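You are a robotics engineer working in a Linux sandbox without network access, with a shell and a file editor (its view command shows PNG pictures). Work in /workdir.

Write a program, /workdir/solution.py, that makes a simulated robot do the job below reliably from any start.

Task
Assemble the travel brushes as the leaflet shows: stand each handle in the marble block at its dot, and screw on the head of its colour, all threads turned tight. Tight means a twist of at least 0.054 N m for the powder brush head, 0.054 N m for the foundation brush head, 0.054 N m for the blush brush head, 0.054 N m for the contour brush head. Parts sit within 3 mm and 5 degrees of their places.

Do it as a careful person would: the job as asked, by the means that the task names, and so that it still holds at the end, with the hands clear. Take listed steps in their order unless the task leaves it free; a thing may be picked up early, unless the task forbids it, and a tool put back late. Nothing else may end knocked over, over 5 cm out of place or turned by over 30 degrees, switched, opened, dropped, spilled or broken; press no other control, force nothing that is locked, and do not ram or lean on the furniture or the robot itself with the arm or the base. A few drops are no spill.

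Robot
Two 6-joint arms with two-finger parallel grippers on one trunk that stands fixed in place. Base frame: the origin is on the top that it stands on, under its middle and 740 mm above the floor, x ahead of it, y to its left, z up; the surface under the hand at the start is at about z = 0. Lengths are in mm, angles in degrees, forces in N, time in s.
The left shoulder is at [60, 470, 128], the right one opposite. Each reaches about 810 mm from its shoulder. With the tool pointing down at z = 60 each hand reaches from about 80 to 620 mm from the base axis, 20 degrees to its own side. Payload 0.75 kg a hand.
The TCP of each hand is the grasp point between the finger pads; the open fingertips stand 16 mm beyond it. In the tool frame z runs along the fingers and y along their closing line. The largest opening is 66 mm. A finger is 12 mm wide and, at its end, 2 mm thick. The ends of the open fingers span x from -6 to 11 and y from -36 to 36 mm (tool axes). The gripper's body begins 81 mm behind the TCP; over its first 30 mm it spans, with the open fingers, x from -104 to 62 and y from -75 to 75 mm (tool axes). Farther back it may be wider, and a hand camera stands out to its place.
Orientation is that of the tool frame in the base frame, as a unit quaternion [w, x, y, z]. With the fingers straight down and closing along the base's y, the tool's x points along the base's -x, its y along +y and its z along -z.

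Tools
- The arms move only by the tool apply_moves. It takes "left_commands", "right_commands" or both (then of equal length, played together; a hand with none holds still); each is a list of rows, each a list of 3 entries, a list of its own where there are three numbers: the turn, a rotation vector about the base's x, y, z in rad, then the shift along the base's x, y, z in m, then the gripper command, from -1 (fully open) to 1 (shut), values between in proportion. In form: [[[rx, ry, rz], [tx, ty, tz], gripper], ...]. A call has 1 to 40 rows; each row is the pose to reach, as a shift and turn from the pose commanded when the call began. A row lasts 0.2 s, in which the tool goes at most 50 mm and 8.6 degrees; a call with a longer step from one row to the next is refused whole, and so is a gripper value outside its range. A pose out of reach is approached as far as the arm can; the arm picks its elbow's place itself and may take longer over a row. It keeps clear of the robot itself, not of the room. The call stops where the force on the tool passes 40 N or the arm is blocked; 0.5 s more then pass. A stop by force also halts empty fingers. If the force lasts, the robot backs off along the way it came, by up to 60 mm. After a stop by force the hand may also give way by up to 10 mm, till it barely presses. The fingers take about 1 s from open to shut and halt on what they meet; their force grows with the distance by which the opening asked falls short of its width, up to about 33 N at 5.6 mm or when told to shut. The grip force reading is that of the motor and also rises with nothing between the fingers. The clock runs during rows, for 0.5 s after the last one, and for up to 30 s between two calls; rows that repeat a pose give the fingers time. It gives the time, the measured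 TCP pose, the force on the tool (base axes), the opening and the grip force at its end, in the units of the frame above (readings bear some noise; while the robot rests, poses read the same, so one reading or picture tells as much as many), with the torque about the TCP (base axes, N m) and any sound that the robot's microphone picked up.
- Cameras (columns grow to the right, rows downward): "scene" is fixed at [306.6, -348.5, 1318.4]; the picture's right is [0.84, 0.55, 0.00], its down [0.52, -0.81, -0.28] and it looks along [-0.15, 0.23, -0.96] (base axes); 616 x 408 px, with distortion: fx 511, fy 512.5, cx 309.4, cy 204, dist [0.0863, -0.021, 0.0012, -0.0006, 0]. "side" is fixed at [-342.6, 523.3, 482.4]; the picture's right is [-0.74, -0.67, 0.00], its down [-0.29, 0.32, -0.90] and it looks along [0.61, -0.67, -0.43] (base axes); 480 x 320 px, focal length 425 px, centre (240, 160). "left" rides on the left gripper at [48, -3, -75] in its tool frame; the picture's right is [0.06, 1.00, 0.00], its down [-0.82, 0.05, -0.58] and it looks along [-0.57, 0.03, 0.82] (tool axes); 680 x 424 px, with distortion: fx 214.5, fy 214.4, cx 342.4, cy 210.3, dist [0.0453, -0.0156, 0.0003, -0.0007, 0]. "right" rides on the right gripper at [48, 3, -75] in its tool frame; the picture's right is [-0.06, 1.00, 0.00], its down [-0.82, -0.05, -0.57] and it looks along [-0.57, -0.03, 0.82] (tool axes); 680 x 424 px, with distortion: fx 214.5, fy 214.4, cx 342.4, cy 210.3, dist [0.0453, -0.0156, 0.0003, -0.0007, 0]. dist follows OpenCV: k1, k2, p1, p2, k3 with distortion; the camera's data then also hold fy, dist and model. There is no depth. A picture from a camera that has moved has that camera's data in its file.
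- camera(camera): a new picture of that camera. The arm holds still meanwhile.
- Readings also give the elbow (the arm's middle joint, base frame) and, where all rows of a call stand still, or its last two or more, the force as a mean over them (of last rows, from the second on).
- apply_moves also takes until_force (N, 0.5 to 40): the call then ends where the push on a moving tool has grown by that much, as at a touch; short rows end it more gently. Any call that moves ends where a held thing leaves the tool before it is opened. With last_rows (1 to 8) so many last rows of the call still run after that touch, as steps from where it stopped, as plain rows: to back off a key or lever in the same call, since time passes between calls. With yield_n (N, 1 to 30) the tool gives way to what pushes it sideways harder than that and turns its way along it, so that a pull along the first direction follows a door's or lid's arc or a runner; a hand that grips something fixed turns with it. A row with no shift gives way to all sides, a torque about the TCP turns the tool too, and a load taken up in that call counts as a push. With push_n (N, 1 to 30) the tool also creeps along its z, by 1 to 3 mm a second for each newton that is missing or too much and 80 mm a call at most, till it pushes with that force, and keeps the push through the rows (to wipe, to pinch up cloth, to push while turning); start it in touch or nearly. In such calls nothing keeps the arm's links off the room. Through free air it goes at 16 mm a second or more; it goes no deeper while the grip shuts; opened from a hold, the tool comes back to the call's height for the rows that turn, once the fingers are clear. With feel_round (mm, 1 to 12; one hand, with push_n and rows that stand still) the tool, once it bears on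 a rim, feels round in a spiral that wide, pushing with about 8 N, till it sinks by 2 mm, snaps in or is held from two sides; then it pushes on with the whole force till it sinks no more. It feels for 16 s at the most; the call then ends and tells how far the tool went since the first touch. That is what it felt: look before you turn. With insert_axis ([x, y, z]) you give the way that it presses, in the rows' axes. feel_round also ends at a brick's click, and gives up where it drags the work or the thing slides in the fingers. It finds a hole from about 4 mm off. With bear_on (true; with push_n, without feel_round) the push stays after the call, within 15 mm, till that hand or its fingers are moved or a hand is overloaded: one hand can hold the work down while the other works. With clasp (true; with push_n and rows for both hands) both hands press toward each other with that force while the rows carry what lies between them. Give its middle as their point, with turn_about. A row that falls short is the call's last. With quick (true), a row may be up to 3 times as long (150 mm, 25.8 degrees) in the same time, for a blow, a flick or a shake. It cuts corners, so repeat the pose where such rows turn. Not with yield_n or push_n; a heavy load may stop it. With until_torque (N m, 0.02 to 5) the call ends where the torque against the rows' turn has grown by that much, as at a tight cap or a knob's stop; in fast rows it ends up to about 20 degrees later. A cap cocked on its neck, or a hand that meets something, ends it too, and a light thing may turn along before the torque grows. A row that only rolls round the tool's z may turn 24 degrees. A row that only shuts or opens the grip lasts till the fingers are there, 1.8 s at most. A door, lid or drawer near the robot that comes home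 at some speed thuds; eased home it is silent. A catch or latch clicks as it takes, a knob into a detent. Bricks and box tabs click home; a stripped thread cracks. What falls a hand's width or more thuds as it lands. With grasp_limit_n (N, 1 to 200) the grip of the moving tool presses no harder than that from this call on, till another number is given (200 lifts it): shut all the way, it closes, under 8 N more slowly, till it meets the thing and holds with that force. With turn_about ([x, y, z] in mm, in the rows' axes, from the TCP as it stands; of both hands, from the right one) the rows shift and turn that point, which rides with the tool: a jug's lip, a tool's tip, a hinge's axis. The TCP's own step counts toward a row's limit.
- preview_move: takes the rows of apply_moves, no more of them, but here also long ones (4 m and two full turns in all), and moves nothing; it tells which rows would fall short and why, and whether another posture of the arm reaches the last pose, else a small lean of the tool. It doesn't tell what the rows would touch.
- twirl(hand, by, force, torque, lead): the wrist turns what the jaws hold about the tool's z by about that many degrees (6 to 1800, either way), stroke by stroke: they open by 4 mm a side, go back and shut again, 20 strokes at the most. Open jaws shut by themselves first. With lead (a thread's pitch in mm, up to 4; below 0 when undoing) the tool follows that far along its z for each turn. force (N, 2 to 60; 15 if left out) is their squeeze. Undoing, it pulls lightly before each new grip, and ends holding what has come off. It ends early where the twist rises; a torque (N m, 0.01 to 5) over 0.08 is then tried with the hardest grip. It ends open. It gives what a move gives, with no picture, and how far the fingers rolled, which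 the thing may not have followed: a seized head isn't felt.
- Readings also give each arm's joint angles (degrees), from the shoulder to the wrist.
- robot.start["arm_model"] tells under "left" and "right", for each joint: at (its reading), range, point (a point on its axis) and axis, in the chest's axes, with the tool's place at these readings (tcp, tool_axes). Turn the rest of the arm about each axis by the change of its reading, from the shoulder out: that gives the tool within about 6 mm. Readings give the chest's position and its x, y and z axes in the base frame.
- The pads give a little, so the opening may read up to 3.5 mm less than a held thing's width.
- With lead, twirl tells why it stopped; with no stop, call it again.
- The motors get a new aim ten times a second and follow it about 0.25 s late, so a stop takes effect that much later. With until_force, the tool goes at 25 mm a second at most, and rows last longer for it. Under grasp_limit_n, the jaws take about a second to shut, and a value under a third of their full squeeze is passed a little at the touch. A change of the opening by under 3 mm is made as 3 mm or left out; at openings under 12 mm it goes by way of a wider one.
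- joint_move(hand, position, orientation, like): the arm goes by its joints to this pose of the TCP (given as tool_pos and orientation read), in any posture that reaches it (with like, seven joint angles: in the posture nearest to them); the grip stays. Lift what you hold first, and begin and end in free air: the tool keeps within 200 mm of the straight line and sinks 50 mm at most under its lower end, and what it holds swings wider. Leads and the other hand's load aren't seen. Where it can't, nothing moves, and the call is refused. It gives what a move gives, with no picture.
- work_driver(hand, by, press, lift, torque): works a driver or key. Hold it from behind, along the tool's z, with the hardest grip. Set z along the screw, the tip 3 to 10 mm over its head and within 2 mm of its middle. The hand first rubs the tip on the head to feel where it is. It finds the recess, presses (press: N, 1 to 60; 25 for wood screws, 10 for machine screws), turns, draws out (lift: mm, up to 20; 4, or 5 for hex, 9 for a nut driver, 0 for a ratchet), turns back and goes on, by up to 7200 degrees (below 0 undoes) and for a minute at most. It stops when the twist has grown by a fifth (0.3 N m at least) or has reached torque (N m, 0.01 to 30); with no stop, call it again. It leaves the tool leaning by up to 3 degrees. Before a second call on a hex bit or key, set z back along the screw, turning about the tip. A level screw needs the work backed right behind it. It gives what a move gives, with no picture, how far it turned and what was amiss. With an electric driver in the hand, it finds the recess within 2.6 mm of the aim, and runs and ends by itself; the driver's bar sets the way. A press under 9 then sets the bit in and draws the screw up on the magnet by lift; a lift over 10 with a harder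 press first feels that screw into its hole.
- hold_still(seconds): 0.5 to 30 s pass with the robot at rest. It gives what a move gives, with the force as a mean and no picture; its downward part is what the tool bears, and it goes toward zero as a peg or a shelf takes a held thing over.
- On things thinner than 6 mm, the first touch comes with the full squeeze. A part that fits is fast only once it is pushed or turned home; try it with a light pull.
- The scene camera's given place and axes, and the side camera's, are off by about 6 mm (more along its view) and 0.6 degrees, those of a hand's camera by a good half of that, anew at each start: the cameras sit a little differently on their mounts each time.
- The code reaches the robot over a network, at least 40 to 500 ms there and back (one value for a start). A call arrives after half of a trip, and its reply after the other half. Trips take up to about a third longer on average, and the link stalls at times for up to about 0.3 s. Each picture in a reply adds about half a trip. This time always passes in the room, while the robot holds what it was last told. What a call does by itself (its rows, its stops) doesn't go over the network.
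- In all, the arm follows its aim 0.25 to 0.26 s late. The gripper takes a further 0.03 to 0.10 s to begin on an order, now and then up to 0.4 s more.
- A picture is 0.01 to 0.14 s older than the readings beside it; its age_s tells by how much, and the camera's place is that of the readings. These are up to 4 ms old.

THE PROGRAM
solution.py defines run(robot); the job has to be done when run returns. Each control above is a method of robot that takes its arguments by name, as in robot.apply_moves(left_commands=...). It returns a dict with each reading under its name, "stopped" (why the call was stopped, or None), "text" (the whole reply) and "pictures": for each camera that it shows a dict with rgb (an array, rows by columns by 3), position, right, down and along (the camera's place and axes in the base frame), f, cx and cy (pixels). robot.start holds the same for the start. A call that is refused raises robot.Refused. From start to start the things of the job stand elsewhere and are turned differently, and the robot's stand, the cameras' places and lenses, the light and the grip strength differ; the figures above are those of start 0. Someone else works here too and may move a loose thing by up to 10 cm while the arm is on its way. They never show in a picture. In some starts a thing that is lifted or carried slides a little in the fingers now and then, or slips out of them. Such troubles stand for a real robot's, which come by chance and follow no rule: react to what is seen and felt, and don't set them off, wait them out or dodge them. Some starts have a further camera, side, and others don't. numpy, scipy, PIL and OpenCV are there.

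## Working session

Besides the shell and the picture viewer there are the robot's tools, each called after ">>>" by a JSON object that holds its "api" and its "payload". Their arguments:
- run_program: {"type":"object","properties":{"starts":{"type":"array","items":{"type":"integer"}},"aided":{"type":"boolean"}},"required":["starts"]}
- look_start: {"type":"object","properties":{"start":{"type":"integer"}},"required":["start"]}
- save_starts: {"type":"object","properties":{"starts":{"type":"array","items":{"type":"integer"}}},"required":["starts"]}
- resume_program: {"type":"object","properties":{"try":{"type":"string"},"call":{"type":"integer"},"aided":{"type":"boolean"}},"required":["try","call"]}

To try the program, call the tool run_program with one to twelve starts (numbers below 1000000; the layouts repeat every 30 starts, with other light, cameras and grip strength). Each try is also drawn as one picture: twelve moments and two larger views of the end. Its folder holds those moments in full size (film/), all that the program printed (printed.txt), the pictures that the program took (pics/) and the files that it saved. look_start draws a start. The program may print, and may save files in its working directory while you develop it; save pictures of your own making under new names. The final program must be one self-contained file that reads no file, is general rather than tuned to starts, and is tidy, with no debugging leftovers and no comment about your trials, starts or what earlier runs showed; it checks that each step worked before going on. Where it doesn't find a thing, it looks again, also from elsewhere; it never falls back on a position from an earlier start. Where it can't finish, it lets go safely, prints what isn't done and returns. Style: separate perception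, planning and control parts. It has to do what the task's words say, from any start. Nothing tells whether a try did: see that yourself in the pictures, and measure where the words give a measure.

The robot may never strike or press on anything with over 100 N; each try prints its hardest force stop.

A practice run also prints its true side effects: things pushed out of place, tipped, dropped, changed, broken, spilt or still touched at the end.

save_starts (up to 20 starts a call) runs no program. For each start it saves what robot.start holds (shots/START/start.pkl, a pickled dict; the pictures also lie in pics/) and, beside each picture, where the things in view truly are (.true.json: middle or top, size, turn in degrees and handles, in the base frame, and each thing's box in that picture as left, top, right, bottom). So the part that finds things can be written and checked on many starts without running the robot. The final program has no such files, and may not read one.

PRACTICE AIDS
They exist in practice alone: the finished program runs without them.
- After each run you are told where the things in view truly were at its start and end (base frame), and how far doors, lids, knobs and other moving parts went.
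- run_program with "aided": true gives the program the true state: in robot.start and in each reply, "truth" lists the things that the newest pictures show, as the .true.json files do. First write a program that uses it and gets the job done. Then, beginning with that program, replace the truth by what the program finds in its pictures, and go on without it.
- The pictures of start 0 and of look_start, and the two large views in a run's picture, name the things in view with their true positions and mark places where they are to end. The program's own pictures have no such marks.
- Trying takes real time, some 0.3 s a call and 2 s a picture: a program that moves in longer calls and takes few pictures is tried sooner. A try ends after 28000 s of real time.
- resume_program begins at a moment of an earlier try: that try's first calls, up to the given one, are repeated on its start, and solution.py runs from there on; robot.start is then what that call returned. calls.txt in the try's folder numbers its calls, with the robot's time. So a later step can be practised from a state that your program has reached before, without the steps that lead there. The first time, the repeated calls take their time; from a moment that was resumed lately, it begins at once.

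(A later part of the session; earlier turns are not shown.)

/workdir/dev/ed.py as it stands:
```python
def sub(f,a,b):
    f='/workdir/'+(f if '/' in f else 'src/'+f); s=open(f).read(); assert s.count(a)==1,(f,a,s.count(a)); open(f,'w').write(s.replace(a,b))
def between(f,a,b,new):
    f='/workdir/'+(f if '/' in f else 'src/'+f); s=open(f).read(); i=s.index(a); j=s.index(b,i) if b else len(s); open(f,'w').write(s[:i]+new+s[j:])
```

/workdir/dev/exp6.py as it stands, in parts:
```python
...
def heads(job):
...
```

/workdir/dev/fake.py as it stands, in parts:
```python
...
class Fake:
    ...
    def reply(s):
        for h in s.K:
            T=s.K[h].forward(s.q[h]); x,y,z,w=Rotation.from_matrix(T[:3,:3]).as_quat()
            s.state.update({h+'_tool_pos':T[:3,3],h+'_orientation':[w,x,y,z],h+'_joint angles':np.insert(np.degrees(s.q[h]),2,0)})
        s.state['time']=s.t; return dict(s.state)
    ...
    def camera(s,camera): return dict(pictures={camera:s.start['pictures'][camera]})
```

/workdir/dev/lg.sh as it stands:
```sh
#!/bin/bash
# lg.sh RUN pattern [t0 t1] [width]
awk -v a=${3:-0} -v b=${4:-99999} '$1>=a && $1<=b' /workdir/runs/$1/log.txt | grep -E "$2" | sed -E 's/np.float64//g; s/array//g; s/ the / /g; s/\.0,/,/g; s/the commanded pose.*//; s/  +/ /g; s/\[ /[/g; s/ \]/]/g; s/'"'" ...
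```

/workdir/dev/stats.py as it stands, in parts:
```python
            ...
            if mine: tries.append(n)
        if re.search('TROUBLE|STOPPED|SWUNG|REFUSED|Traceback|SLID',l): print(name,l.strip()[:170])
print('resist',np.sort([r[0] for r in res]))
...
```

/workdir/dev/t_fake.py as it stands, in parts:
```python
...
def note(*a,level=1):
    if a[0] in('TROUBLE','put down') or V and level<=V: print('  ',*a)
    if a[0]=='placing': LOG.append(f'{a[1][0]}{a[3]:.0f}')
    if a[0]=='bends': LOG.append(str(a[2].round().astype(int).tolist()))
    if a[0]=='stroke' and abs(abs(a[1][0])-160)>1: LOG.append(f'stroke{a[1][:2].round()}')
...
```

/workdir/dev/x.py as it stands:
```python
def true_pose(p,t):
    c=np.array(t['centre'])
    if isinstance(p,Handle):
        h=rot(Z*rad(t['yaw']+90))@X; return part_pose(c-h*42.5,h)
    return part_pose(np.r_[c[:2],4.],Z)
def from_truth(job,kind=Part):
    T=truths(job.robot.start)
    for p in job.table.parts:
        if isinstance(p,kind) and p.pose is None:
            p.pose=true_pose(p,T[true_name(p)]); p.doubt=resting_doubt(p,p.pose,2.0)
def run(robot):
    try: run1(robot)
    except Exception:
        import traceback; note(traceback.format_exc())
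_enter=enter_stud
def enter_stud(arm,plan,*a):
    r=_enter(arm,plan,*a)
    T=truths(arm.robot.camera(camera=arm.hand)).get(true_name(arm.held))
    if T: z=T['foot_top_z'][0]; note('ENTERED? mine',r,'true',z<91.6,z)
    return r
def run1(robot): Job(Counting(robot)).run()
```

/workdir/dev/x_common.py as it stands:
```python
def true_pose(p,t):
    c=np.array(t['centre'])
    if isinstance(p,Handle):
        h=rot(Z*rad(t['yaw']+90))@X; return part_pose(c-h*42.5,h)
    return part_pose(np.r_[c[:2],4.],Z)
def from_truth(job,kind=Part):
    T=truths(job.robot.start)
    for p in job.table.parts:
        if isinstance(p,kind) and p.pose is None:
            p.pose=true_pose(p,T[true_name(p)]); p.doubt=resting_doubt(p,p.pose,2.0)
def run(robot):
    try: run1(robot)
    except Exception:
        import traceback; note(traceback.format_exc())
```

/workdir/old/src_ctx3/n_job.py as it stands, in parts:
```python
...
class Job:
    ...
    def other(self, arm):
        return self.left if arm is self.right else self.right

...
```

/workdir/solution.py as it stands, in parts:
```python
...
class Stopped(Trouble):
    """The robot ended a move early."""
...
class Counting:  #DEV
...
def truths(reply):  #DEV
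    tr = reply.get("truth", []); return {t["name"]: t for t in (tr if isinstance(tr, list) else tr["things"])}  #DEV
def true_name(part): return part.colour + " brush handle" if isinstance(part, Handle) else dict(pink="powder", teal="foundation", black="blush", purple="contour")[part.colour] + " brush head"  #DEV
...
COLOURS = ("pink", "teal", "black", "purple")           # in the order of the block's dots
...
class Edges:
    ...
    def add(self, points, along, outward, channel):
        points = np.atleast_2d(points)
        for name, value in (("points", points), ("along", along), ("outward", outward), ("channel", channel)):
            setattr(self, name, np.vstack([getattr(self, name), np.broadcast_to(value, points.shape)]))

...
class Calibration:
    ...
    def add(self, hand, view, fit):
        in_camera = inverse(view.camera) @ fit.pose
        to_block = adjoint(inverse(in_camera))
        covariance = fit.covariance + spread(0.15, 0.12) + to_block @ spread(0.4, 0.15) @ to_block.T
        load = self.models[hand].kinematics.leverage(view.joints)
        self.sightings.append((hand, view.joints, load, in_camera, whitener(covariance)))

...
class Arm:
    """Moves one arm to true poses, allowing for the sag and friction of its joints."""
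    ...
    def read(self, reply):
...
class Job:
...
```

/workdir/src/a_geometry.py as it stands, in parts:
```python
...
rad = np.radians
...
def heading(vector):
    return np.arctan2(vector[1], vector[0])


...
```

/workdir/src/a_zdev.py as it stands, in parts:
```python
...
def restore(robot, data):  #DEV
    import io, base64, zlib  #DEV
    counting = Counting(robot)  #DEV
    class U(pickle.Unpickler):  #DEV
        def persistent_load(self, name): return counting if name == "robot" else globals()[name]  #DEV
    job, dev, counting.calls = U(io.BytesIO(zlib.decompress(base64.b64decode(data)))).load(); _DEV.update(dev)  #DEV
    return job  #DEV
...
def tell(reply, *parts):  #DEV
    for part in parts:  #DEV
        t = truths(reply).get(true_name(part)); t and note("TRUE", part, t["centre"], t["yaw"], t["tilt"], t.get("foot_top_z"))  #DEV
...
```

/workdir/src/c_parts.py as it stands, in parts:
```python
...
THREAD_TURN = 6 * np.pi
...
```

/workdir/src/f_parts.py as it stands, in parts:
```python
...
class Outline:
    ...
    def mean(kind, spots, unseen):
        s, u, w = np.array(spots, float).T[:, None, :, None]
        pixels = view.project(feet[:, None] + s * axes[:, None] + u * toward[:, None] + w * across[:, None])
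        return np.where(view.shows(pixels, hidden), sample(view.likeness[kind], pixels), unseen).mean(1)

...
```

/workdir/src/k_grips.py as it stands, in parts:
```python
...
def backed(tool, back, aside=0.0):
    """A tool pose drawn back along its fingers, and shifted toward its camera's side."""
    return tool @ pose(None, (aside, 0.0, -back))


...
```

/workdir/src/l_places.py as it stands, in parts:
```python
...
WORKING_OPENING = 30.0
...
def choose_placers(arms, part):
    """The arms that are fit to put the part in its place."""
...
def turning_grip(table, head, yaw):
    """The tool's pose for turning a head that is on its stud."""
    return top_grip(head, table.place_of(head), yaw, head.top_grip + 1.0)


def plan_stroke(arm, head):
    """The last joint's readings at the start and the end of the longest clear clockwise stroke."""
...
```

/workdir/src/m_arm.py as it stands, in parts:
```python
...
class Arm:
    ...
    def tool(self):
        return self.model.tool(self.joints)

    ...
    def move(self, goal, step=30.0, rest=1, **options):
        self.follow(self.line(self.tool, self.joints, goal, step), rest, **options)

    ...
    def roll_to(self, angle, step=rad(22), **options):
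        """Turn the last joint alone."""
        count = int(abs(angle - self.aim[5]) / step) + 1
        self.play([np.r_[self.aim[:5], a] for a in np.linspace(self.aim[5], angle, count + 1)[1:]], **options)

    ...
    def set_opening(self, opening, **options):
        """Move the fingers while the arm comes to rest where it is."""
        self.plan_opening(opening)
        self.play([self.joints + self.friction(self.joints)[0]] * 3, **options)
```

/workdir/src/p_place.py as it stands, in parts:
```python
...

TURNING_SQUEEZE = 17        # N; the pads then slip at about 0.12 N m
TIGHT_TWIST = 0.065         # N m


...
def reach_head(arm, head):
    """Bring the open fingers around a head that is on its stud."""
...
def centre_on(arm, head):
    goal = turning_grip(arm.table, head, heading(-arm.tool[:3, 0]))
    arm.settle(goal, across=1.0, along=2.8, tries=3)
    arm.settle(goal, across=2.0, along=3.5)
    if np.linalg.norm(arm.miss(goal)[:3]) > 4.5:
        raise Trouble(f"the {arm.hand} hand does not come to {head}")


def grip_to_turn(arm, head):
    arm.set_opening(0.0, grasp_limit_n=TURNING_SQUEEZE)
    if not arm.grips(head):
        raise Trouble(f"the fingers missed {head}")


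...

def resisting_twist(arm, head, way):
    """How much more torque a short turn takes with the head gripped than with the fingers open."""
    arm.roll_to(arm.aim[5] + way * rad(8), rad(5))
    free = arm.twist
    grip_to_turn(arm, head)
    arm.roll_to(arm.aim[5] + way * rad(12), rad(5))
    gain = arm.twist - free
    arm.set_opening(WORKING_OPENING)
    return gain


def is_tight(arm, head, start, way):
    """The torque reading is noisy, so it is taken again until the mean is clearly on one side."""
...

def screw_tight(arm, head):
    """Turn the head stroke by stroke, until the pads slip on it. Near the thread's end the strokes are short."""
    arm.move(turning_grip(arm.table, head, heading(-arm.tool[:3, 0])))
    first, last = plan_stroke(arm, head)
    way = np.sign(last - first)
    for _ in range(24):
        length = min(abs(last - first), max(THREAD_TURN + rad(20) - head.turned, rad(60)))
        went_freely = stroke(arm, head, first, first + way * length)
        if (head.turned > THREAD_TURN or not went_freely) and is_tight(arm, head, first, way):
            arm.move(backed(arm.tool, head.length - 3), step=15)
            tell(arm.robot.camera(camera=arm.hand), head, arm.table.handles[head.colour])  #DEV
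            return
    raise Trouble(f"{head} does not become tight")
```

```bash
cd /workdir; sed -i "s/TROUBLE|STOPPED|SWUNG|REFUSED|Traceback|SLID/TROUBLE|STOPPED (?!.*torque grew)|SWUNG|REFUSED|Traceback/" dev/stats.py; for s in 62 63; do echo == $s; dev/lg.sh 031_start$s 'stroke|resisting|TRUE.*head' 0 9999 170; done; grep -h resisting runs/031_*/log.txt | awk '$NF<0.095' | cut -c1-120
```

```text
== 62
438 stroke [-160. 159.32 319.32] 0.03 [0.28 -0.11 23.19] 18.8
449 stroke [-160. 159.07 638.4] 0.05 [0.52 0.27 24.44] 18.8
461 stroke [-160. 159.27 957.66] 0.04 [0.62 0.24 25.53] 19.1
474 stroke [-160. -22.9 1094.76] -0.02 [-0.53 -0.89 22.62] 19.1
510 resisting [0.08 0.1 0.08 0.04 0.15 0.11] 0.09
512 TRUE teal head [226, -35, 112.0] -95.0 0 [86, 139.0]
615 stroke [-160. 159.52 319.52] 0.02 [0.06 -0.45 23.26] 18.5
626 stroke [-160. 159.4 638.92] 0.01 [0.24 0.04 24.23] 18.8
638 stroke [-160. 159.18 958.1] 0.03 [0.29 -0.15 24.95] 19.1
653 stroke [-160. -31.9 1086.2] 0.01 [-0.12 -0.52 19.63] 18.8
701 resisting [0.09 -0.02 0.09 0.09 0.02 0.06 0.06 0.04] 0.05
707 stroke [-160. -152.38 1093.82] -0.05 [0.26 0.5 24.27] 19.1
752 resisting [0.07 0.03 0.04 0.12 0.09 0.1 0.05 0.] 0.06
758 stroke [-160. -152.28 1101.54] -0.04 [0.15 0.46 21.78] 18.8
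803 resisting [0.06 0.09 0.12 0.05 -0.02 0.14 0.02 0.11] 0.07
805 TRUE pink head [172, -3, 115.0] -64.0 0 [86, 143.0]
879 stroke [-160. 159.62 319.62] -0.03 [0.75 -0.05 21.61] 18.8
891 stroke [-160. 159.32 638.95] 0.01 [0.52 -0.43 21.52] 18.8
906 stroke [-160. 159.7 958.65] 0.08 [0.41 -0.28 22.15] 18.8
916 stroke [-160. -19.81 1098.84] 0.14 [0.36 -0.99 22.92] 19.1
936 resisting [0. 0.01 0.06] 0.02
944 stroke [-160. -100.79 1158.05] -0.02 [3.14 0. 21.08] 18.2
970 resisting [0.05 0.04 0.04 -0.02] 0.03
976 stroke [-160. -109.21 1208.83] -0.02 [1.91 -0.44 22.86] 18.5
1008 resisting [0.04 0.09 0.09 0.11 0.13] 0.09
1009 TRUE purple head [333, -97, 108.0] -64.0 0 [86, 131.0]
1082 stroke [-160. 159.63 319.63] 0.06 [-0.21 -0.62 22.37] 18.8
1095 stroke [-160. 159.63 639.26] 0.07 [-0.05 -0.51 23.52] 18.8
1109 stroke [-160. 159.67 958.93] -0.02 [0.33 -0.3 24.01] 19.1
1119 stroke [-160. -19.73 1099.2] 0.12 [0.15 -0.69 24.68] 19.1
1139 resisting [0.05 0.16 0.11] 0.11
1141 TRUE black head [279, -66, 111.0] -64.0 0 [86, 137.0]
== 63
625 stroke [160. -159.46 319.46] -0.02 [0.5 -0.48 24.11] 18.9
642 stroke [160. -159.58 639.03] 0.05 [-0.25 -0.1 21.98] 18.9
652 stroke [160. -159.26 958.29] 0.02 [0.05 -0.55 22.67] 18.9
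663 stroke [160. 19.35 1098.95] 0.15 [0.6 -0.93 23.57] 18.9
696 resisting [-0.03 0.11 0.1 0.11 0.06 0.2] 0.09
698 TRUE teal head [237, 140, 112.0] -69.0 0 [86, 139.0]
807 stroke [160. -159.42 319.42] 0.09 [-0.64 0.35 24.19] 18.9
819 stroke [160. -159.6 639.02] 0.01 [-0.02 0.16 25.03] 18.9
834 stroke [160. -159.6 958.62] 0.05 [-0.31 0.08 20.85] 18.9
845 stroke [160. 19.84 1098.78] -0.01 [1.06 -0.36 21.69] 18.9
863 resisting [0.08 0.18 0.14] 0.13
864 TRUE pink head [299, 142, 115.0] -35.0 0 [86, 143.0]
967 stroke [160. -159.49 319.49] 0.0 [-0.03 -0.41 22.87] 18.9
981 stroke [160. -159.57 639.06] 0.0 [-0.06 -0.88 23.15] 18.9
996 stroke [160. -159.38 958.44] 0.08 [-0.04 -0.76 23.22] 18.9
1008 stroke [160. 35.44 1083.] 0.02 [0.08 -0.21 23.31] 19.2
1025 resisting [0.12 0.22 0.13] 0.16
1026 TRUE purple head [113, 137, 108.0] -69.0 0 [86, 131.0]
1136 stroke [160. -159.38 319.38] 0.04 [-0.23 -0.55 22.5] 18.5
1149 stroke [160. -159.52 638.91] 0.1 [-0.72 -0.22 23.17] 18.9
1166 stroke [160. -159.3 958.21] 0.1 [-0.83 -0.22 23.93] 18.9
1179 stroke [160. 24.34 1093.87] -0.04 [-0.56 -0.04 24.23] 19.2
1221 resisting [0.09 0.08 0.01 0.12 0.04 0.01 0.08 0.07] 0.06
1228 stroke [160. 100.69 1153.18] 0.03 [3.97 1.62 23.34] 17.0
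1272 resisting [0.12 0.04 0.04 0.13 0.02 0.08 0.04 0.07] 0.07
1273 TRUE black head [175, 139, 111.0] -69.0 0 [86, 137.0]
757  resisting [0.09 0.05 0.07 0.12 0.04 0.06 0.15 0.03] 0.08
1190  resisting [0.01 0.01 0.08 0.12 0.07 0.1  0.1  0.1 ] 0.07
1396  resisting [0.08 0.01 0.09 0.07 0.11 0.17 0.04 0.04] 0.08
510  resisting [0.08 0.1  0.08 0.04 0.15 0.11] 0.09
701  resisting [ 0.09 -0.02  0.09  0.09  0.02  0.06  0.06  0.04] 0.05
752  resisting [0.07 0.03 0.04 0.12 0.09 0.1  0.05 0.  ] 0.06
803  resisting [ 0.06  0.09  0.12  0.05 -0.02  0.14  0.02  0.11] 0.07
936  resisting [0.   0.01 0.06] 0.02
970  resisting [ 0.05  0.04  0.04 -0.02] 0.03
1008  resisting [0.04 0.09 0.09 0.11 0.13] 0.09
696  resisting [-0.03  0.11  0.1   0.11  0.06  0.2 ] 0.09
1221  resisting [0.09 0.08 0.01 0.12 0.04 0.01 0.08 0.07] 0.06
1272  resisting [0.12 0.04 0.04 0.13 0.02 0.08 0.04 0.07] 0.07
918  resisting [0.05 0.13 0.05 0.06 0.17] 0.09
```

```bash
cd /workdir; head -5 runs/031_start62/calls.txt | cut -c1-250; cat src/a_zdev.py; for s in 43 51 56 58 60 61 62 63 64 65 66 67; do echo -n "$s: "; grep -h resisting runs/031_start$s/log.txt | awk '{printf "%s ", $NF}'; echo -n " | "; grep -h " grip .* head" runs/031_start$s/log.txt | awk '{printf "%s ", $NF}';  echo -n " | "; grep -h " grip .* handle" runs/031_start$s/log.txt | awk '{printf "%s ", $NF}'; echo; done
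```

```text
1 0.9 s joint_move
2 4.2 s apply_moves
3 4.4 s camera
4 5.5 s joint_move
5 7.6 s apply_moves
import pickle, atexit  #DEV
_DEV = {"t": 0.0, "n": 0, "views": []}  #DEV
np.set_printoptions(precision=2, suppress=True, linewidth=220)  #DEV
def clock(reply):  #DEV
    _DEV["t"] = max(_DEV["t"], reply["time"])  #DEV
def note(*args, level=1):  #DEV
    with open("log.txt", "a") as f: print(f"{_DEV['t']:.0f}" + " " * level, *[round(float(a), 2) if isinstance(a, (float, np.floating)) else a for a in args], file=f)  #DEV
def keep(arm, view):  #DEV
    _DEV["n"] += 1; view.number = _DEV["n"]  #DEV
    rgb = np.round(255 * view.light ** (1 / 2.2)).astype(np.uint8)  #DEV
    pickle.dump(dict(png=cv2.imencode(".png", rgb)[1], hand=arm.hand, parts=[(type(p).__name__, p.colour, p.pose, p.doubt, p.in_place) for p in arm.planner.table.parts], block=arm.planner.table.block, held=str(arm.held), other=(arm.other.tool, arm.other.opening), camera=view.camera, tool=view.tool, opening=arm.opening, joints=view.joints, t=_DEV["t"], focal=view.focal, centre=view.centre, lens=view.lens, white=view.white), open(f"v{view.number:03d}.pkl", "wb"))  #DEV
    note("view", view.number, arm.hand, view.tool[:3, 3], arm.opening, level=2)  #DEV
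class Counting:  #DEV
    def __init__(self, robot, calls=0): self.robot, self.calls, self.start, self.Refused = robot, calls, robot.start, robot.Refused  #DEV
    def __getattr__(self, name):  #DEV
        self.calls += 1; return getattr(self.robot, name)  #DEV
def checkpoint(job, name):  #DEV
    class P(pickle.Pickler):  #DEV
        def persistent_id(self, o): return "robot" if o is job.robot else o.__name__ if isinstance(o, type) and globals().get(o.__name__) is o else None  #DEV
    for arm in job.arms: arm.reply = {k: v for k, v in arm.reply.items() if k != "pictures"}  #DEV
    with open(f"ck_{name}.pkl", "wb") as f: P(f).dump((job, dict(_DEV), job.robot.calls))  #DEV
    note("CHECKPOINT", name, "call", job.robot.calls)  #DEV
def restore(robot, data):  #DEV
    import io, base64, zlib  #DEV
    counting = Counting(robot)  #DEV
    class U(pickle.Unpickler):  #DEV
        def persistent_load(self, name): return counting if name == "robot" else globals()[name]  #DEV
    job, dev, counting.calls = U(io.BytesIO(zlib.decompress(base64.b64decode(data)))).load(); _DEV.update(dev)  #DEV
    return job  #DEV
def truths(reply):  #DEV
    tr = reply.get("truth", []); return {t["name"]: t for t in (tr if isinstance(tr, list) else tr["things"])}  #DEV
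def true_name(part): return part.colour + " brush handle" if isinstance(part, Handle) else dict(pink="powder", teal="foundation", black="blush", purple="contour")[part.colour] + " brush head"  #DEV
def tell(reply, *parts):  #DEV
    for part in parts:  #DEV
        t = truths(reply).get(true_name(part)); t and note("TRUE", part, t["centre"], t["yaw"], t["tilt"], t.get("foot_top_z"))  #DEV
def record(arm, kind, before, path):  #DEV
    with open("moves.pkl", "ab") as f: pickle.dump(dict(hand=arm.hand, kind=kind, t=_DEV["t"], before=before, path=path[-3:], count=len(path), aim=arm.aim, reached=arm.joints, load=arm.kinematics.leverage(arm.joints)), f)  #DEV
43: 0.13 0.14 0.14 0.15  | 18.6 18.6 18.9 18.6 18.3  | 15.0 15.0 15.0 15.0 15.0 15.0 15.0 15.0 
51: 0.1 0.1 0.1 0.1  | 18.6 18.6 18.6 18.4  | 15.1 15.1 15.1 15.1 15.1 15.1 15.1 15.1 
56: 0.11 0.11 0.14 0.16  | 18.2 18.4 18.2 18.2  | 15.0 14.7 14.7 15.0 14.7 14.7 14.7 14.7 
58: 0.08 0.14 0.07 0.08  | 18.5 18.5 18.2 18.5 18.7 18.7 18.5 18.2  | 14.8 14.8 14.8 14.8 14.8 14.8 14.8 14.8 14.8 14.8 14.8 14.8 
60: 0.13 0.12 0.14 0.13  | 18.5 18.5 18.5 18.5 18.5 18.5  | 14.7 14.7 14.7 14.7 14.7 14.7 14.7 14.7 
61: 0.12 0.2 0.17 0.15  | 18.6 18.2 18.2 18.2  | 15.0 15.0 15.0 15.0 15.0 15.0 15.0 15.0 
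62: 0.09 0.05 0.06 0.07 0.02 0.03 0.09 0.11  | 18.2 18.5 18.5 18.5  | 14.9 14.9 14.9 14.9 14.9 14.9 14.9 14.9 
63: 0.09 0.13 0.16 0.06 0.07  | 18.5 18.1 18.1 18.5 18.5 18.1 18.5 17.8  | 14.8 14.8 14.8 14.8 14.8 14.8 14.8 14.8 14.8 14.8 14.8 14.8 
64: 0.12 0.1 0.11 0.09  | 18.5 18.1 17.9 18.5  | 14.8 14.8 14.8 14.8 14.8 15.0 14.8 15.0 
65: 0.13 0.18 0.1 0.12  | 18.3 18.0 18.0 18.6 18.0  | 14.8 14.8 14.8 14.8 14.8 14.8 14.8 14.8 14.8 
66: 0.2 0.15 0.12 0.1  | 18.0 18.3 18.3 18.6 18.3 18.3  | 14.9 14.9 14.9 14.9 14.9 14.9 14.9 14.9 14.9 
67: 0.17 0.14 0.13 0.16  | 18.1 18.4 18.4 18.6  | 14.9 14.9 14.9 14.9 14.9 14.9 14.9 14.9 
```

```bash
cd /workdir; grep CHECKPOINT runs/031_start61/log.txt runs/031_start62/log.txt | grep head_; grep -h "placing" runs/031_start61/log.txt | tail -4; cat > dev/exp15.py <<'E'
def run1(robot):
    global TURNING_SQUEEZE
    job=restore(robot,SAVED); head=job.table.heads['teal']
    arm=choose_placers(job.arms,head)[-1]
    reach_head(arm,head)
    arm.move(turning_grip(arm.table, head, heading(-arm.tool[:3, 0])))
    first,last=plan_stroke(arm,head); way=np.sign(last-first)
    for sq in (17,23,28,200):
        TURNING_SQUEEZE=sq; gains=[]; ff=[]
        for k in range(9):
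            if k%3==0: arm.roll_to(first); centre_on(arm,head)
            arm.roll_to(arm.aim[5] + way * rad(8), rad(5)); free=arm.twist
            grip_to_turn(arm,head); ff.append(arm.reply[arm.hand+'_finger_force'])
            arm.roll_to(arm.aim[5] + way * rad(12), rad(5)); gains.append(arm.twist-free)
            t=arm.reply['text']
            if 'sound' in t or 'crack' in t: note('SOUND',t[-200:])
            arm.set_opening(WORKING_OPENING)
        note('SQ',sq,np.array(gains),np.mean(gains),np.mean(ff))
        tell(arm.robot.camera(camera=arm.hand), head, arm.table.handles[head.colour])
    arm.move(backed(arm.tool, head.length - 3), step=15)
E
cat dev/x_common.py dev/exp15.py > dev/x.py; python3 dev/build.py dev/x.py runs/031_start61/ck_head_teal.pkl
```

```text
runs/031_start61/log.txt:500  CHECKPOINT head_teal call 297
runs/031_start61/log.txt:637  CHECKPOINT head_pink call 376
runs/031_start61/log.txt:766  CHECKPOINT head_purple call 450
runs/031_start61/log.txt:894  CHECKPOINT head_black call 526
runs/031_start62/log.txt:512  CHECKPOINT head_teal call 298
runs/031_start62/log.txt:812  CHECKPOINT head_pink call 495
runs/031_start62/log.txt:1015  CHECKPOINT head_purple call 627
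runs/031_start62/log.txt:1146  CHECKPOINT head_black call 702
391  placing right the teal head 90.0
519  placing right the pink head 90.0
651  placing right the purple head 90.0
783  placing right the black head 90.0
```

>>> {"api": "resume_program", "payload": {"try": "031_start61", "call": 297, "aided": true}}

```text
start 61: the program ran to its end; ended at 700 s after 178 calls; force stops 0; side effects: none; picture: runs/032_start61/film.png
truly, at the start (base frame, mm): marble block middle [252.0, -60.0, 18.0], turned 108.0 degrees; pink brush handle middle [275.0, 193.0, 19.0], turned -80.0 degrees; teal brush handle middle [260.0, 282.0, 19.0], turned -80.0 degrees; black brush handle middle [283.0, 149.0, 19.0], turned -80.0 degrees; purple brush handle middle [267.0, 238.0, 19.0], turned -80.0 degrees; powder brush head middle [354.0, -323.0, 33.0], turned -87.0 degrees; foundation brush head middle [281.0, -246.0, 30.0], turned -87.0 degrees; blush brush head middle [351.0, -243.0, 29.0], turned -87.0 degrees; contour brush head middle [285.0, -326.0, 26.0], turned -87.0 degrees; leaflet middle [526.0, -160.0, 133.0], turned -87.0 degrees; brush head tray middle [318.0, -285.0, 6.0], turned -87.0 degrees; handle tray middle [273.0, 216.0, 6.0], turned -80.0 degrees; lilac pyjama shorts middle [339.0, 474.0, 34.0], its own corners (two of the hem, then the upper outer ends) [[329.0, 428.0, 1.0], [458.0, 437.0, 1.0], [457.0, 541.0, 5.0], [309.0, 567.0, 2.0]], the middle of its top edge [415.0, 494.0, 1.0], 18% lying open
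truly, at the end (base frame, mm): marble block middle [252.0, -60.0, 18.0], turned 107.0 degrees; pink brush handle middle [280.0, -149.0, 51.0], turned -73.0 degrees; teal brush handle middle [261.0, -90.0, 51.0], turned -74.0 degrees; black brush handle middle [243.0, -30.0, 51.0], turned -73.0 degrees; purple brush handle middle [224.0, 29.0, 51.0], turned 108.0 degrees; powder brush head middle [354.0, -323.0, 33.0], turned -87.0 degrees; foundation brush head middle [261.0, -90.0, 112.0], turned 46.0 degrees; blush brush head middle [350.0, -243.0, 29.0], turned -87.0 degrees; contour brush head middle [285.0, -327.0, 26.0], turned -87.0 degrees; lilac pyjama shorts middle [339.0, 474.0, 34.0], its own corners (two of the hem, then the upper outer ends) [[329.0, 428.0, 1.0], [458.0, 437.0, 1.0], [457.0, 541.0, 5.0], [309.0, 567.0, 2.0]], the middle of its top edge [415.0, 494.0, 1.0], 18% lying open; brush head tray middle [317.0, -285.0, 6.0], turned -87.0 degrees; leaflet middle [526.0, -160.0, 133.0], turned -87.0 degrees; handle tray middle [273.0, 216.0, 6.0], turned -80.0 degrees
```

```bash
cd /workdir; grep -h "SQ\|SOUND\|TRUE\|Trace\|Error" runs/032_start61/log.txt | cut -c1-200; grep -h "TRUE the teal\|resisting" runs/031_start61/log.txt | head -4
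```

```text
554  SQ 17 [0.15 0.16 0.25 0.15 0.11 0.12 0.2  0.09 0.14] 0.15 14.76
554  TRUE the teal head [261.0, -90.0, 112.0] 46.0 0 [86.0, 139.0]
554  TRUE the teal handle [261.0, -90.0, 51.0] -75.0 0 [8.0, 93.0]
601  SQ 23 [0.31 0.23 0.11 0.25 0.24 0.14 0.3  0.17 0.2 ] 0.22 24.0
601  TRUE the teal head [261.0, -90.0, 112.0] 46.0 0 [86.0, 139.0]
601  TRUE the teal handle [261.0, -90.0, 51.0] -75.0 0 [8.0, 93.0]
649  SQ 28 [0.33 0.16 0.08 0.18 0.27 0.18 0.2  0.19 0.15] 0.19 23.91
649  TRUE the teal head [261.0, -90.0, 112.0] 46.0 0 [86.0, 139.0]
649  TRUE the teal handle [261.0, -90.0, 51.0] -75.0 0 [8.0, 93.0]
698  SQ 200 [0.2  0.2  0.18 0.28 0.24 0.16 0.17 0.21 0.11] 0.19 23.89
698  TRUE the teal head [261.0, -90.0, 112.0] 46.0 0 [86.0, 139.0]
698  TRUE the teal handle [261.0, -90.0, 51.0] -74.0 0 [8.0, 93.0]
133  TRUE the teal handle [261.0, -90.0, 51.0] -73.0 0 [8.0, 93.0]
498  resisting [0.14 0.11 0.12] 0.12
500  TRUE the teal head [261.0, -90.0, 112.0] 45.0 0 [86.0, 139.0]
500  TRUE the teal handle [261.0, -90.0, 51.0] -75.0 0 [8.0, 93.0]
```

```bash
cd /workdir; python3 dev/build.py dev/x.py runs/031_start62/ck_head_teal.pkl
```

```text
(no output)
```

>>> {"api": "resume_program", "payload": {"try": "031_start62", "call": 298, "aided": true}}

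```text
start 62: the program ran to its end; ended at 743 s after 188 calls; force stops 0; side effects: none; picture: runs/033_start62/film.png
truly, at the start (base frame, mm): marble block middle [252.0, -50.0, 18.0], turned -30.0 degrees; pink brush handle middle [257.0, 190.0, 19.0], turned -71.0 degrees; teal brush handle middle [228.0, 275.0, 19.0], turned -71.0 degrees; black brush handle middle [271.0, 147.0, 19.0], turned -71.0 degrees; purple brush handle middle [243.0, 232.0, 19.0], turned -71.0 degrees; powder brush head middle [335.0, -354.0, 33.0], turned -92.0 degrees; foundation brush head middle [268.0, -271.0, 30.0], turned -92.0 degrees; blush brush head middle [338.0, -274.0, 29.0], turned -92.0 degrees; contour brush head middle [265.0, -351.0, 26.0], turned -92.0 degrees; brush head tray middle [301.0, -312.0, 6.0], turned -92.0 degrees; handle tray middle [251.0, 211.0, 6.0], turned -71.0 degrees; leaflet middle [539.0, -116.0, 133.0], turned -76.0 degrees; lilac pyjama shorts middle [339.0, 474.0, 34.0], its own corners (two of the hem, then the upper outer ends) [[329.0, 428.0, 1.0], [458.0, 437.0, 1.0], [457.0, 541.0, 5.0], [309.0, 567.0, 2.0]], the middle of its top edge [415.0, 494.0, 1.0], 18% lying open
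truly, at the end (base frame, mm): marble block middle [252.0, -50.0, 18.0], turned -30.0 degrees; pink brush handle middle [172.0, -3.0, 51.0], turned 150.0 degrees; teal brush handle middle [225.0, -34.0, 51.0], turned 150.0 degrees; black brush handle middle [279.0, -66.0, 51.0], turned 150.0 degrees; purple brush handle middle [332.0, -97.0, 51.0], turned 150.0 degrees; powder brush head middle [335.0, -354.0, 33.0], turned -92.0 degrees; foundation brush head middle [225.0, -34.0, 112.0], turned -93.0 degrees; blush brush head middle [338.0, -274.0, 29.0], turned -92.0 degrees; contour brush head middle [265.0, -351.0, 26.0], turned -92.0 degrees; lilac pyjama shorts middle [339.0, 474.0, 34.0], its own corners (two of the hem, then the upper outer ends) [[329.0, 428.0, 1.0], [458.0, 437.0, 1.0], [457.0, 541.0, 5.0], [309.0, 567.0, 2.0]], the middle of its top edge [415.0, 494.0, 1.0], 18% lying open; handle tray middle [251.0, 211.0, 6.0], turned -71.0 degrees; leaflet middle [539.0, -116.0, 133.0], turned -76.0 degrees; brush head tray middle [301.0, -313.0, 6.0], turned -92.0 degrees
```

```bash
cd /workdir; grep -h "SQ\|SOUND\|TRUE\|Trace\|Error" runs/033_start62/log.txt | cut -c1-200
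```

```text
576  SQ 17 [0.09 0.08 0.16 0.06 0.05 0.03 0.01 0.08 0.11] 0.07 15.6
576  TRUE the teal head [226.0, -35.0, 112.0] -95.0 0 [86.0, 139.0]
576  TRUE the teal handle [226.0, -35.0, 51.0] 148.0 0 [8.0, 93.0]
632  SQ 23 [ 0.05  0.14  0.14  0.11  0.17  0.17  0.08  0.14 -0.03] 0.11 20.97
632  TRUE the teal head [226.0, -35.0, 112.0] -94.0 0 [86.0, 139.0]
632  TRUE the teal handle [226.0, -35.0, 51.0] 149.0 0 [8.0, 93.0]
686  SQ 28 [0.2  0.16 0.15 0.11 0.18 0.12 0.2  0.18 0.02] 0.15 25.99
686  TRUE the teal head [226.0, -35.0, 112.0] -94.0 0 [86.0, 139.0]
686  TRUE the teal handle [226.0, -35.0, 51.0] 148.0 0 [8.0, 93.0]
741  SQ 200 [0.24 0.2  0.13 0.08 0.21 0.23 0.17 0.19 0.13] 0.18 33.16
741  TRUE the teal head [225.0, -34.0, 112.0] -94.0 0 [86.0, 139.0]
741  TRUE the teal handle [225.0, -34.0, 51.0] 149.0 0 [8.0, 93.0]
```

```bash
cd /workdir; python3 - <<'E'
import sys; sys.path.insert(0,'dev')
from ed import *
f='p_place.py'
sub(f,'''TURNING_SQUEEZE = 17        # N; the pads then slip at about 0.12 N m
TIGHT_TWIST = 0.065         # N m
''','''TURNING_SQUEEZES = (17, 24, 33)     # N; the pads slip on a tight head, which keeps its thread from stripping
TIGHT_TWIST = 0.1                   # N m; well above the 0.054 asked for, as the torque reading is noisy
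FREE_TWIST = 0.03
''')
sub(f,'''def grip_to_turn(arm, head):
    arm.set_opening(0.0, grasp_limit_n=TURNING_SQUEEZE)''','''def grip_to_turn(arm, head, squeeze=TURNING_SQUEEZES[0]):
    arm.set_opening(0.0, grasp_limit_n=squeeze)''')
between(f,'def resisting_twist(','def screw_tight(','''def resisting_twist(arm, head, way, squeeze):
    """How much more torque a short turn takes with the head gripped than with the fingers open."""
    arm.roll_to(arm.aim[5] + way * rad(8), rad(5))
    free = arm.twist
    grip_to_turn(arm, head, squeeze)
    arm.roll_to(arm.aim[5] + way * rad(12), rad(5))
    gain = arm.twist - free
    arm.set_opening(WORKING_OPENING)
    return gain


def mean_twist(arm, head, start, way, squeeze):
    """The resisting twist, taken again until its mean is clearly more or less than tight."""
    gains = []
    while len(gains) < 6:
        if len(gains) % 3 == 0:
            arm.roll_to(start)
            centre_on(arm, head)
        gains.append(resisting_twist(arm, head, way, squeeze))
        if len(gains) >= 3 and abs(np.mean(gains) - TIGHT_TWIST) > 0.05 / np.sqrt(len(gains)):
            break
    note("resisting", squeeze, np.array(gains), np.mean(gains))  #DEV
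    return np.mean(gains)


def tighten(arm, head, start, way):
    """Turn against the thread's end, squeezing harder while the pads slip too easily. Tells whether it is tight."""
    for squeeze in TURNING_SQUEEZES:
        twist_felt = mean_twist(arm, head, start, way, squeeze)
        if not FREE_TWIST < twist_felt < TIGHT_TWIST:
            return twist_felt > FREE_TWIST
    return twist_felt > 0.75 * TIGHT_TWIST


''')
sub(f,'is_tight(arm, head, first, way)','tighten(arm, head, first, way)')
sub(f,'max(THREAD_TURN + rad(20) - head.turned, rad(60))','max(THREAD_TURN + rad(20) - head.turned, rad(45))')
E
sed -n '/^def tighten/,$p' src/p_place.py; cat dev/ed.py
```

```text
def tighten(arm, head, start, way):
    """Turn against the thread's end, squeezing harder while the pads slip too easily. Tells whether it is tight."""
    for squeeze in TURNING_SQUEEZES:
        twist_felt = mean_twist(arm, head, start, way, squeeze)
        if not FREE_TWIST < twist_felt < TIGHT_TWIST:
            return twist_felt > FREE_TWIST
    return twist_felt > 0.75 * TIGHT_TWIST


def screw_tight(arm, head):
    """Turn the head stroke by stroke, until the pads slip on it. Near the thread's end the strokes are short."""
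    arm.move(turning_grip(arm.table, head, heading(-arm.tool[:3, 0])))
    first, last = plan_stroke(arm, head)
    way = np.sign(last - first)
    for _ in range(24):
        length = min(abs(last - first), max(THREAD_TURN + rad(20) - head.turned, rad(45)))
        went_freely = stroke(arm, head, first, first + way * length)
        if (head.turned > THREAD_TURN or not went_freely) and tighten(arm, head, first, way):
            arm.move(backed(arm.tool, head.length - 3), step=15)
            tell(arm.robot.camera(camera=arm.hand), head, arm.table.handles[head.colour])  #DEV
            return
    raise Trouble(f"{head} does not become tight")
def sub(f,a,b):
    f='/workdir/'+(f if '/' in f else 'src/'+f); s=open(f).read(); assert s.count(a)==1,(f,a,s.count(a)); open(f,'w').write(s.replace(a,b))
def between(f,a,b,new):
    f='/workdir/'+(f if '/' in f else 'src/'+f); s=open(f).read(); i=s.index(a); j=s.index(b,i) if b else len(s); open(f,'w').write(s[:i]+new+s[j:])
```

```bash
cd /workdir; cat > dev/exp16.py <<'E'
import sys as _sys
_follow=Arm.follow; _todo=set(); _rng=[None]
def follow(self,path,rest=1,**o):
    part=self.held
    who=[_sys._getframe(k).f_code.co_name for k in (1,2,3)]
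    carry=('travel' in who) or who[1] in('take_lying','take_standing')
    if part is not None and str(part) in _todo and carry and not part.in_place and len(path)>1 and self.other.held is not part and _rng[0].random()<0.33:
        _todo.discard(str(part)); k=_rng[0].integers(1,len(path)+1)
        _follow(self,path[:k],0,**o)
        note('DROP',self.hand,part,part.middle,who)
        self.set_opening(self.opening+9); self.set_opening(0.0)
        T=truths(self.robot.camera(camera='scene')).get(true_name(part))
        note('DROPPED AT',T and (T['centre'],T['yaw'],T['tilt']))
        raise Stopped('dropped')
    _follow(self,path,rest,**o)
Arm.follow=follow
_enter=enter_stud
def enter_stud(arm,plan,*a):
    r=_enter(arm,plan,*a)
    T=truths(arm.robot.camera(camera=arm.hand)).get(true_name(arm.held))
    if T: z=T['foot_top_z'][0]; note('ENTERED? mine',r,'true',z<91.6,z)
    return r
def run1(robot):
    _rng[0]=rng=np.random.default_rng(int(abs(robot.start['left_tool_pos'][0]*1000+robot.start['right_tool_pos'][1]*10)))
    for kind in('handle','head'):
        for c in rng.choice(COLOURS,3,replace=False): _todo.add(f'the {c} {kind}')
    Job(Counting(robot)).run()
E
cat dev/x_common.py dev/exp16.py > dev/x.py; python3 dev/build.py dev/x.py; python3 -c "
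import ast;ast.parse(open('solution.py').read())"
```

```text
(no output)
```

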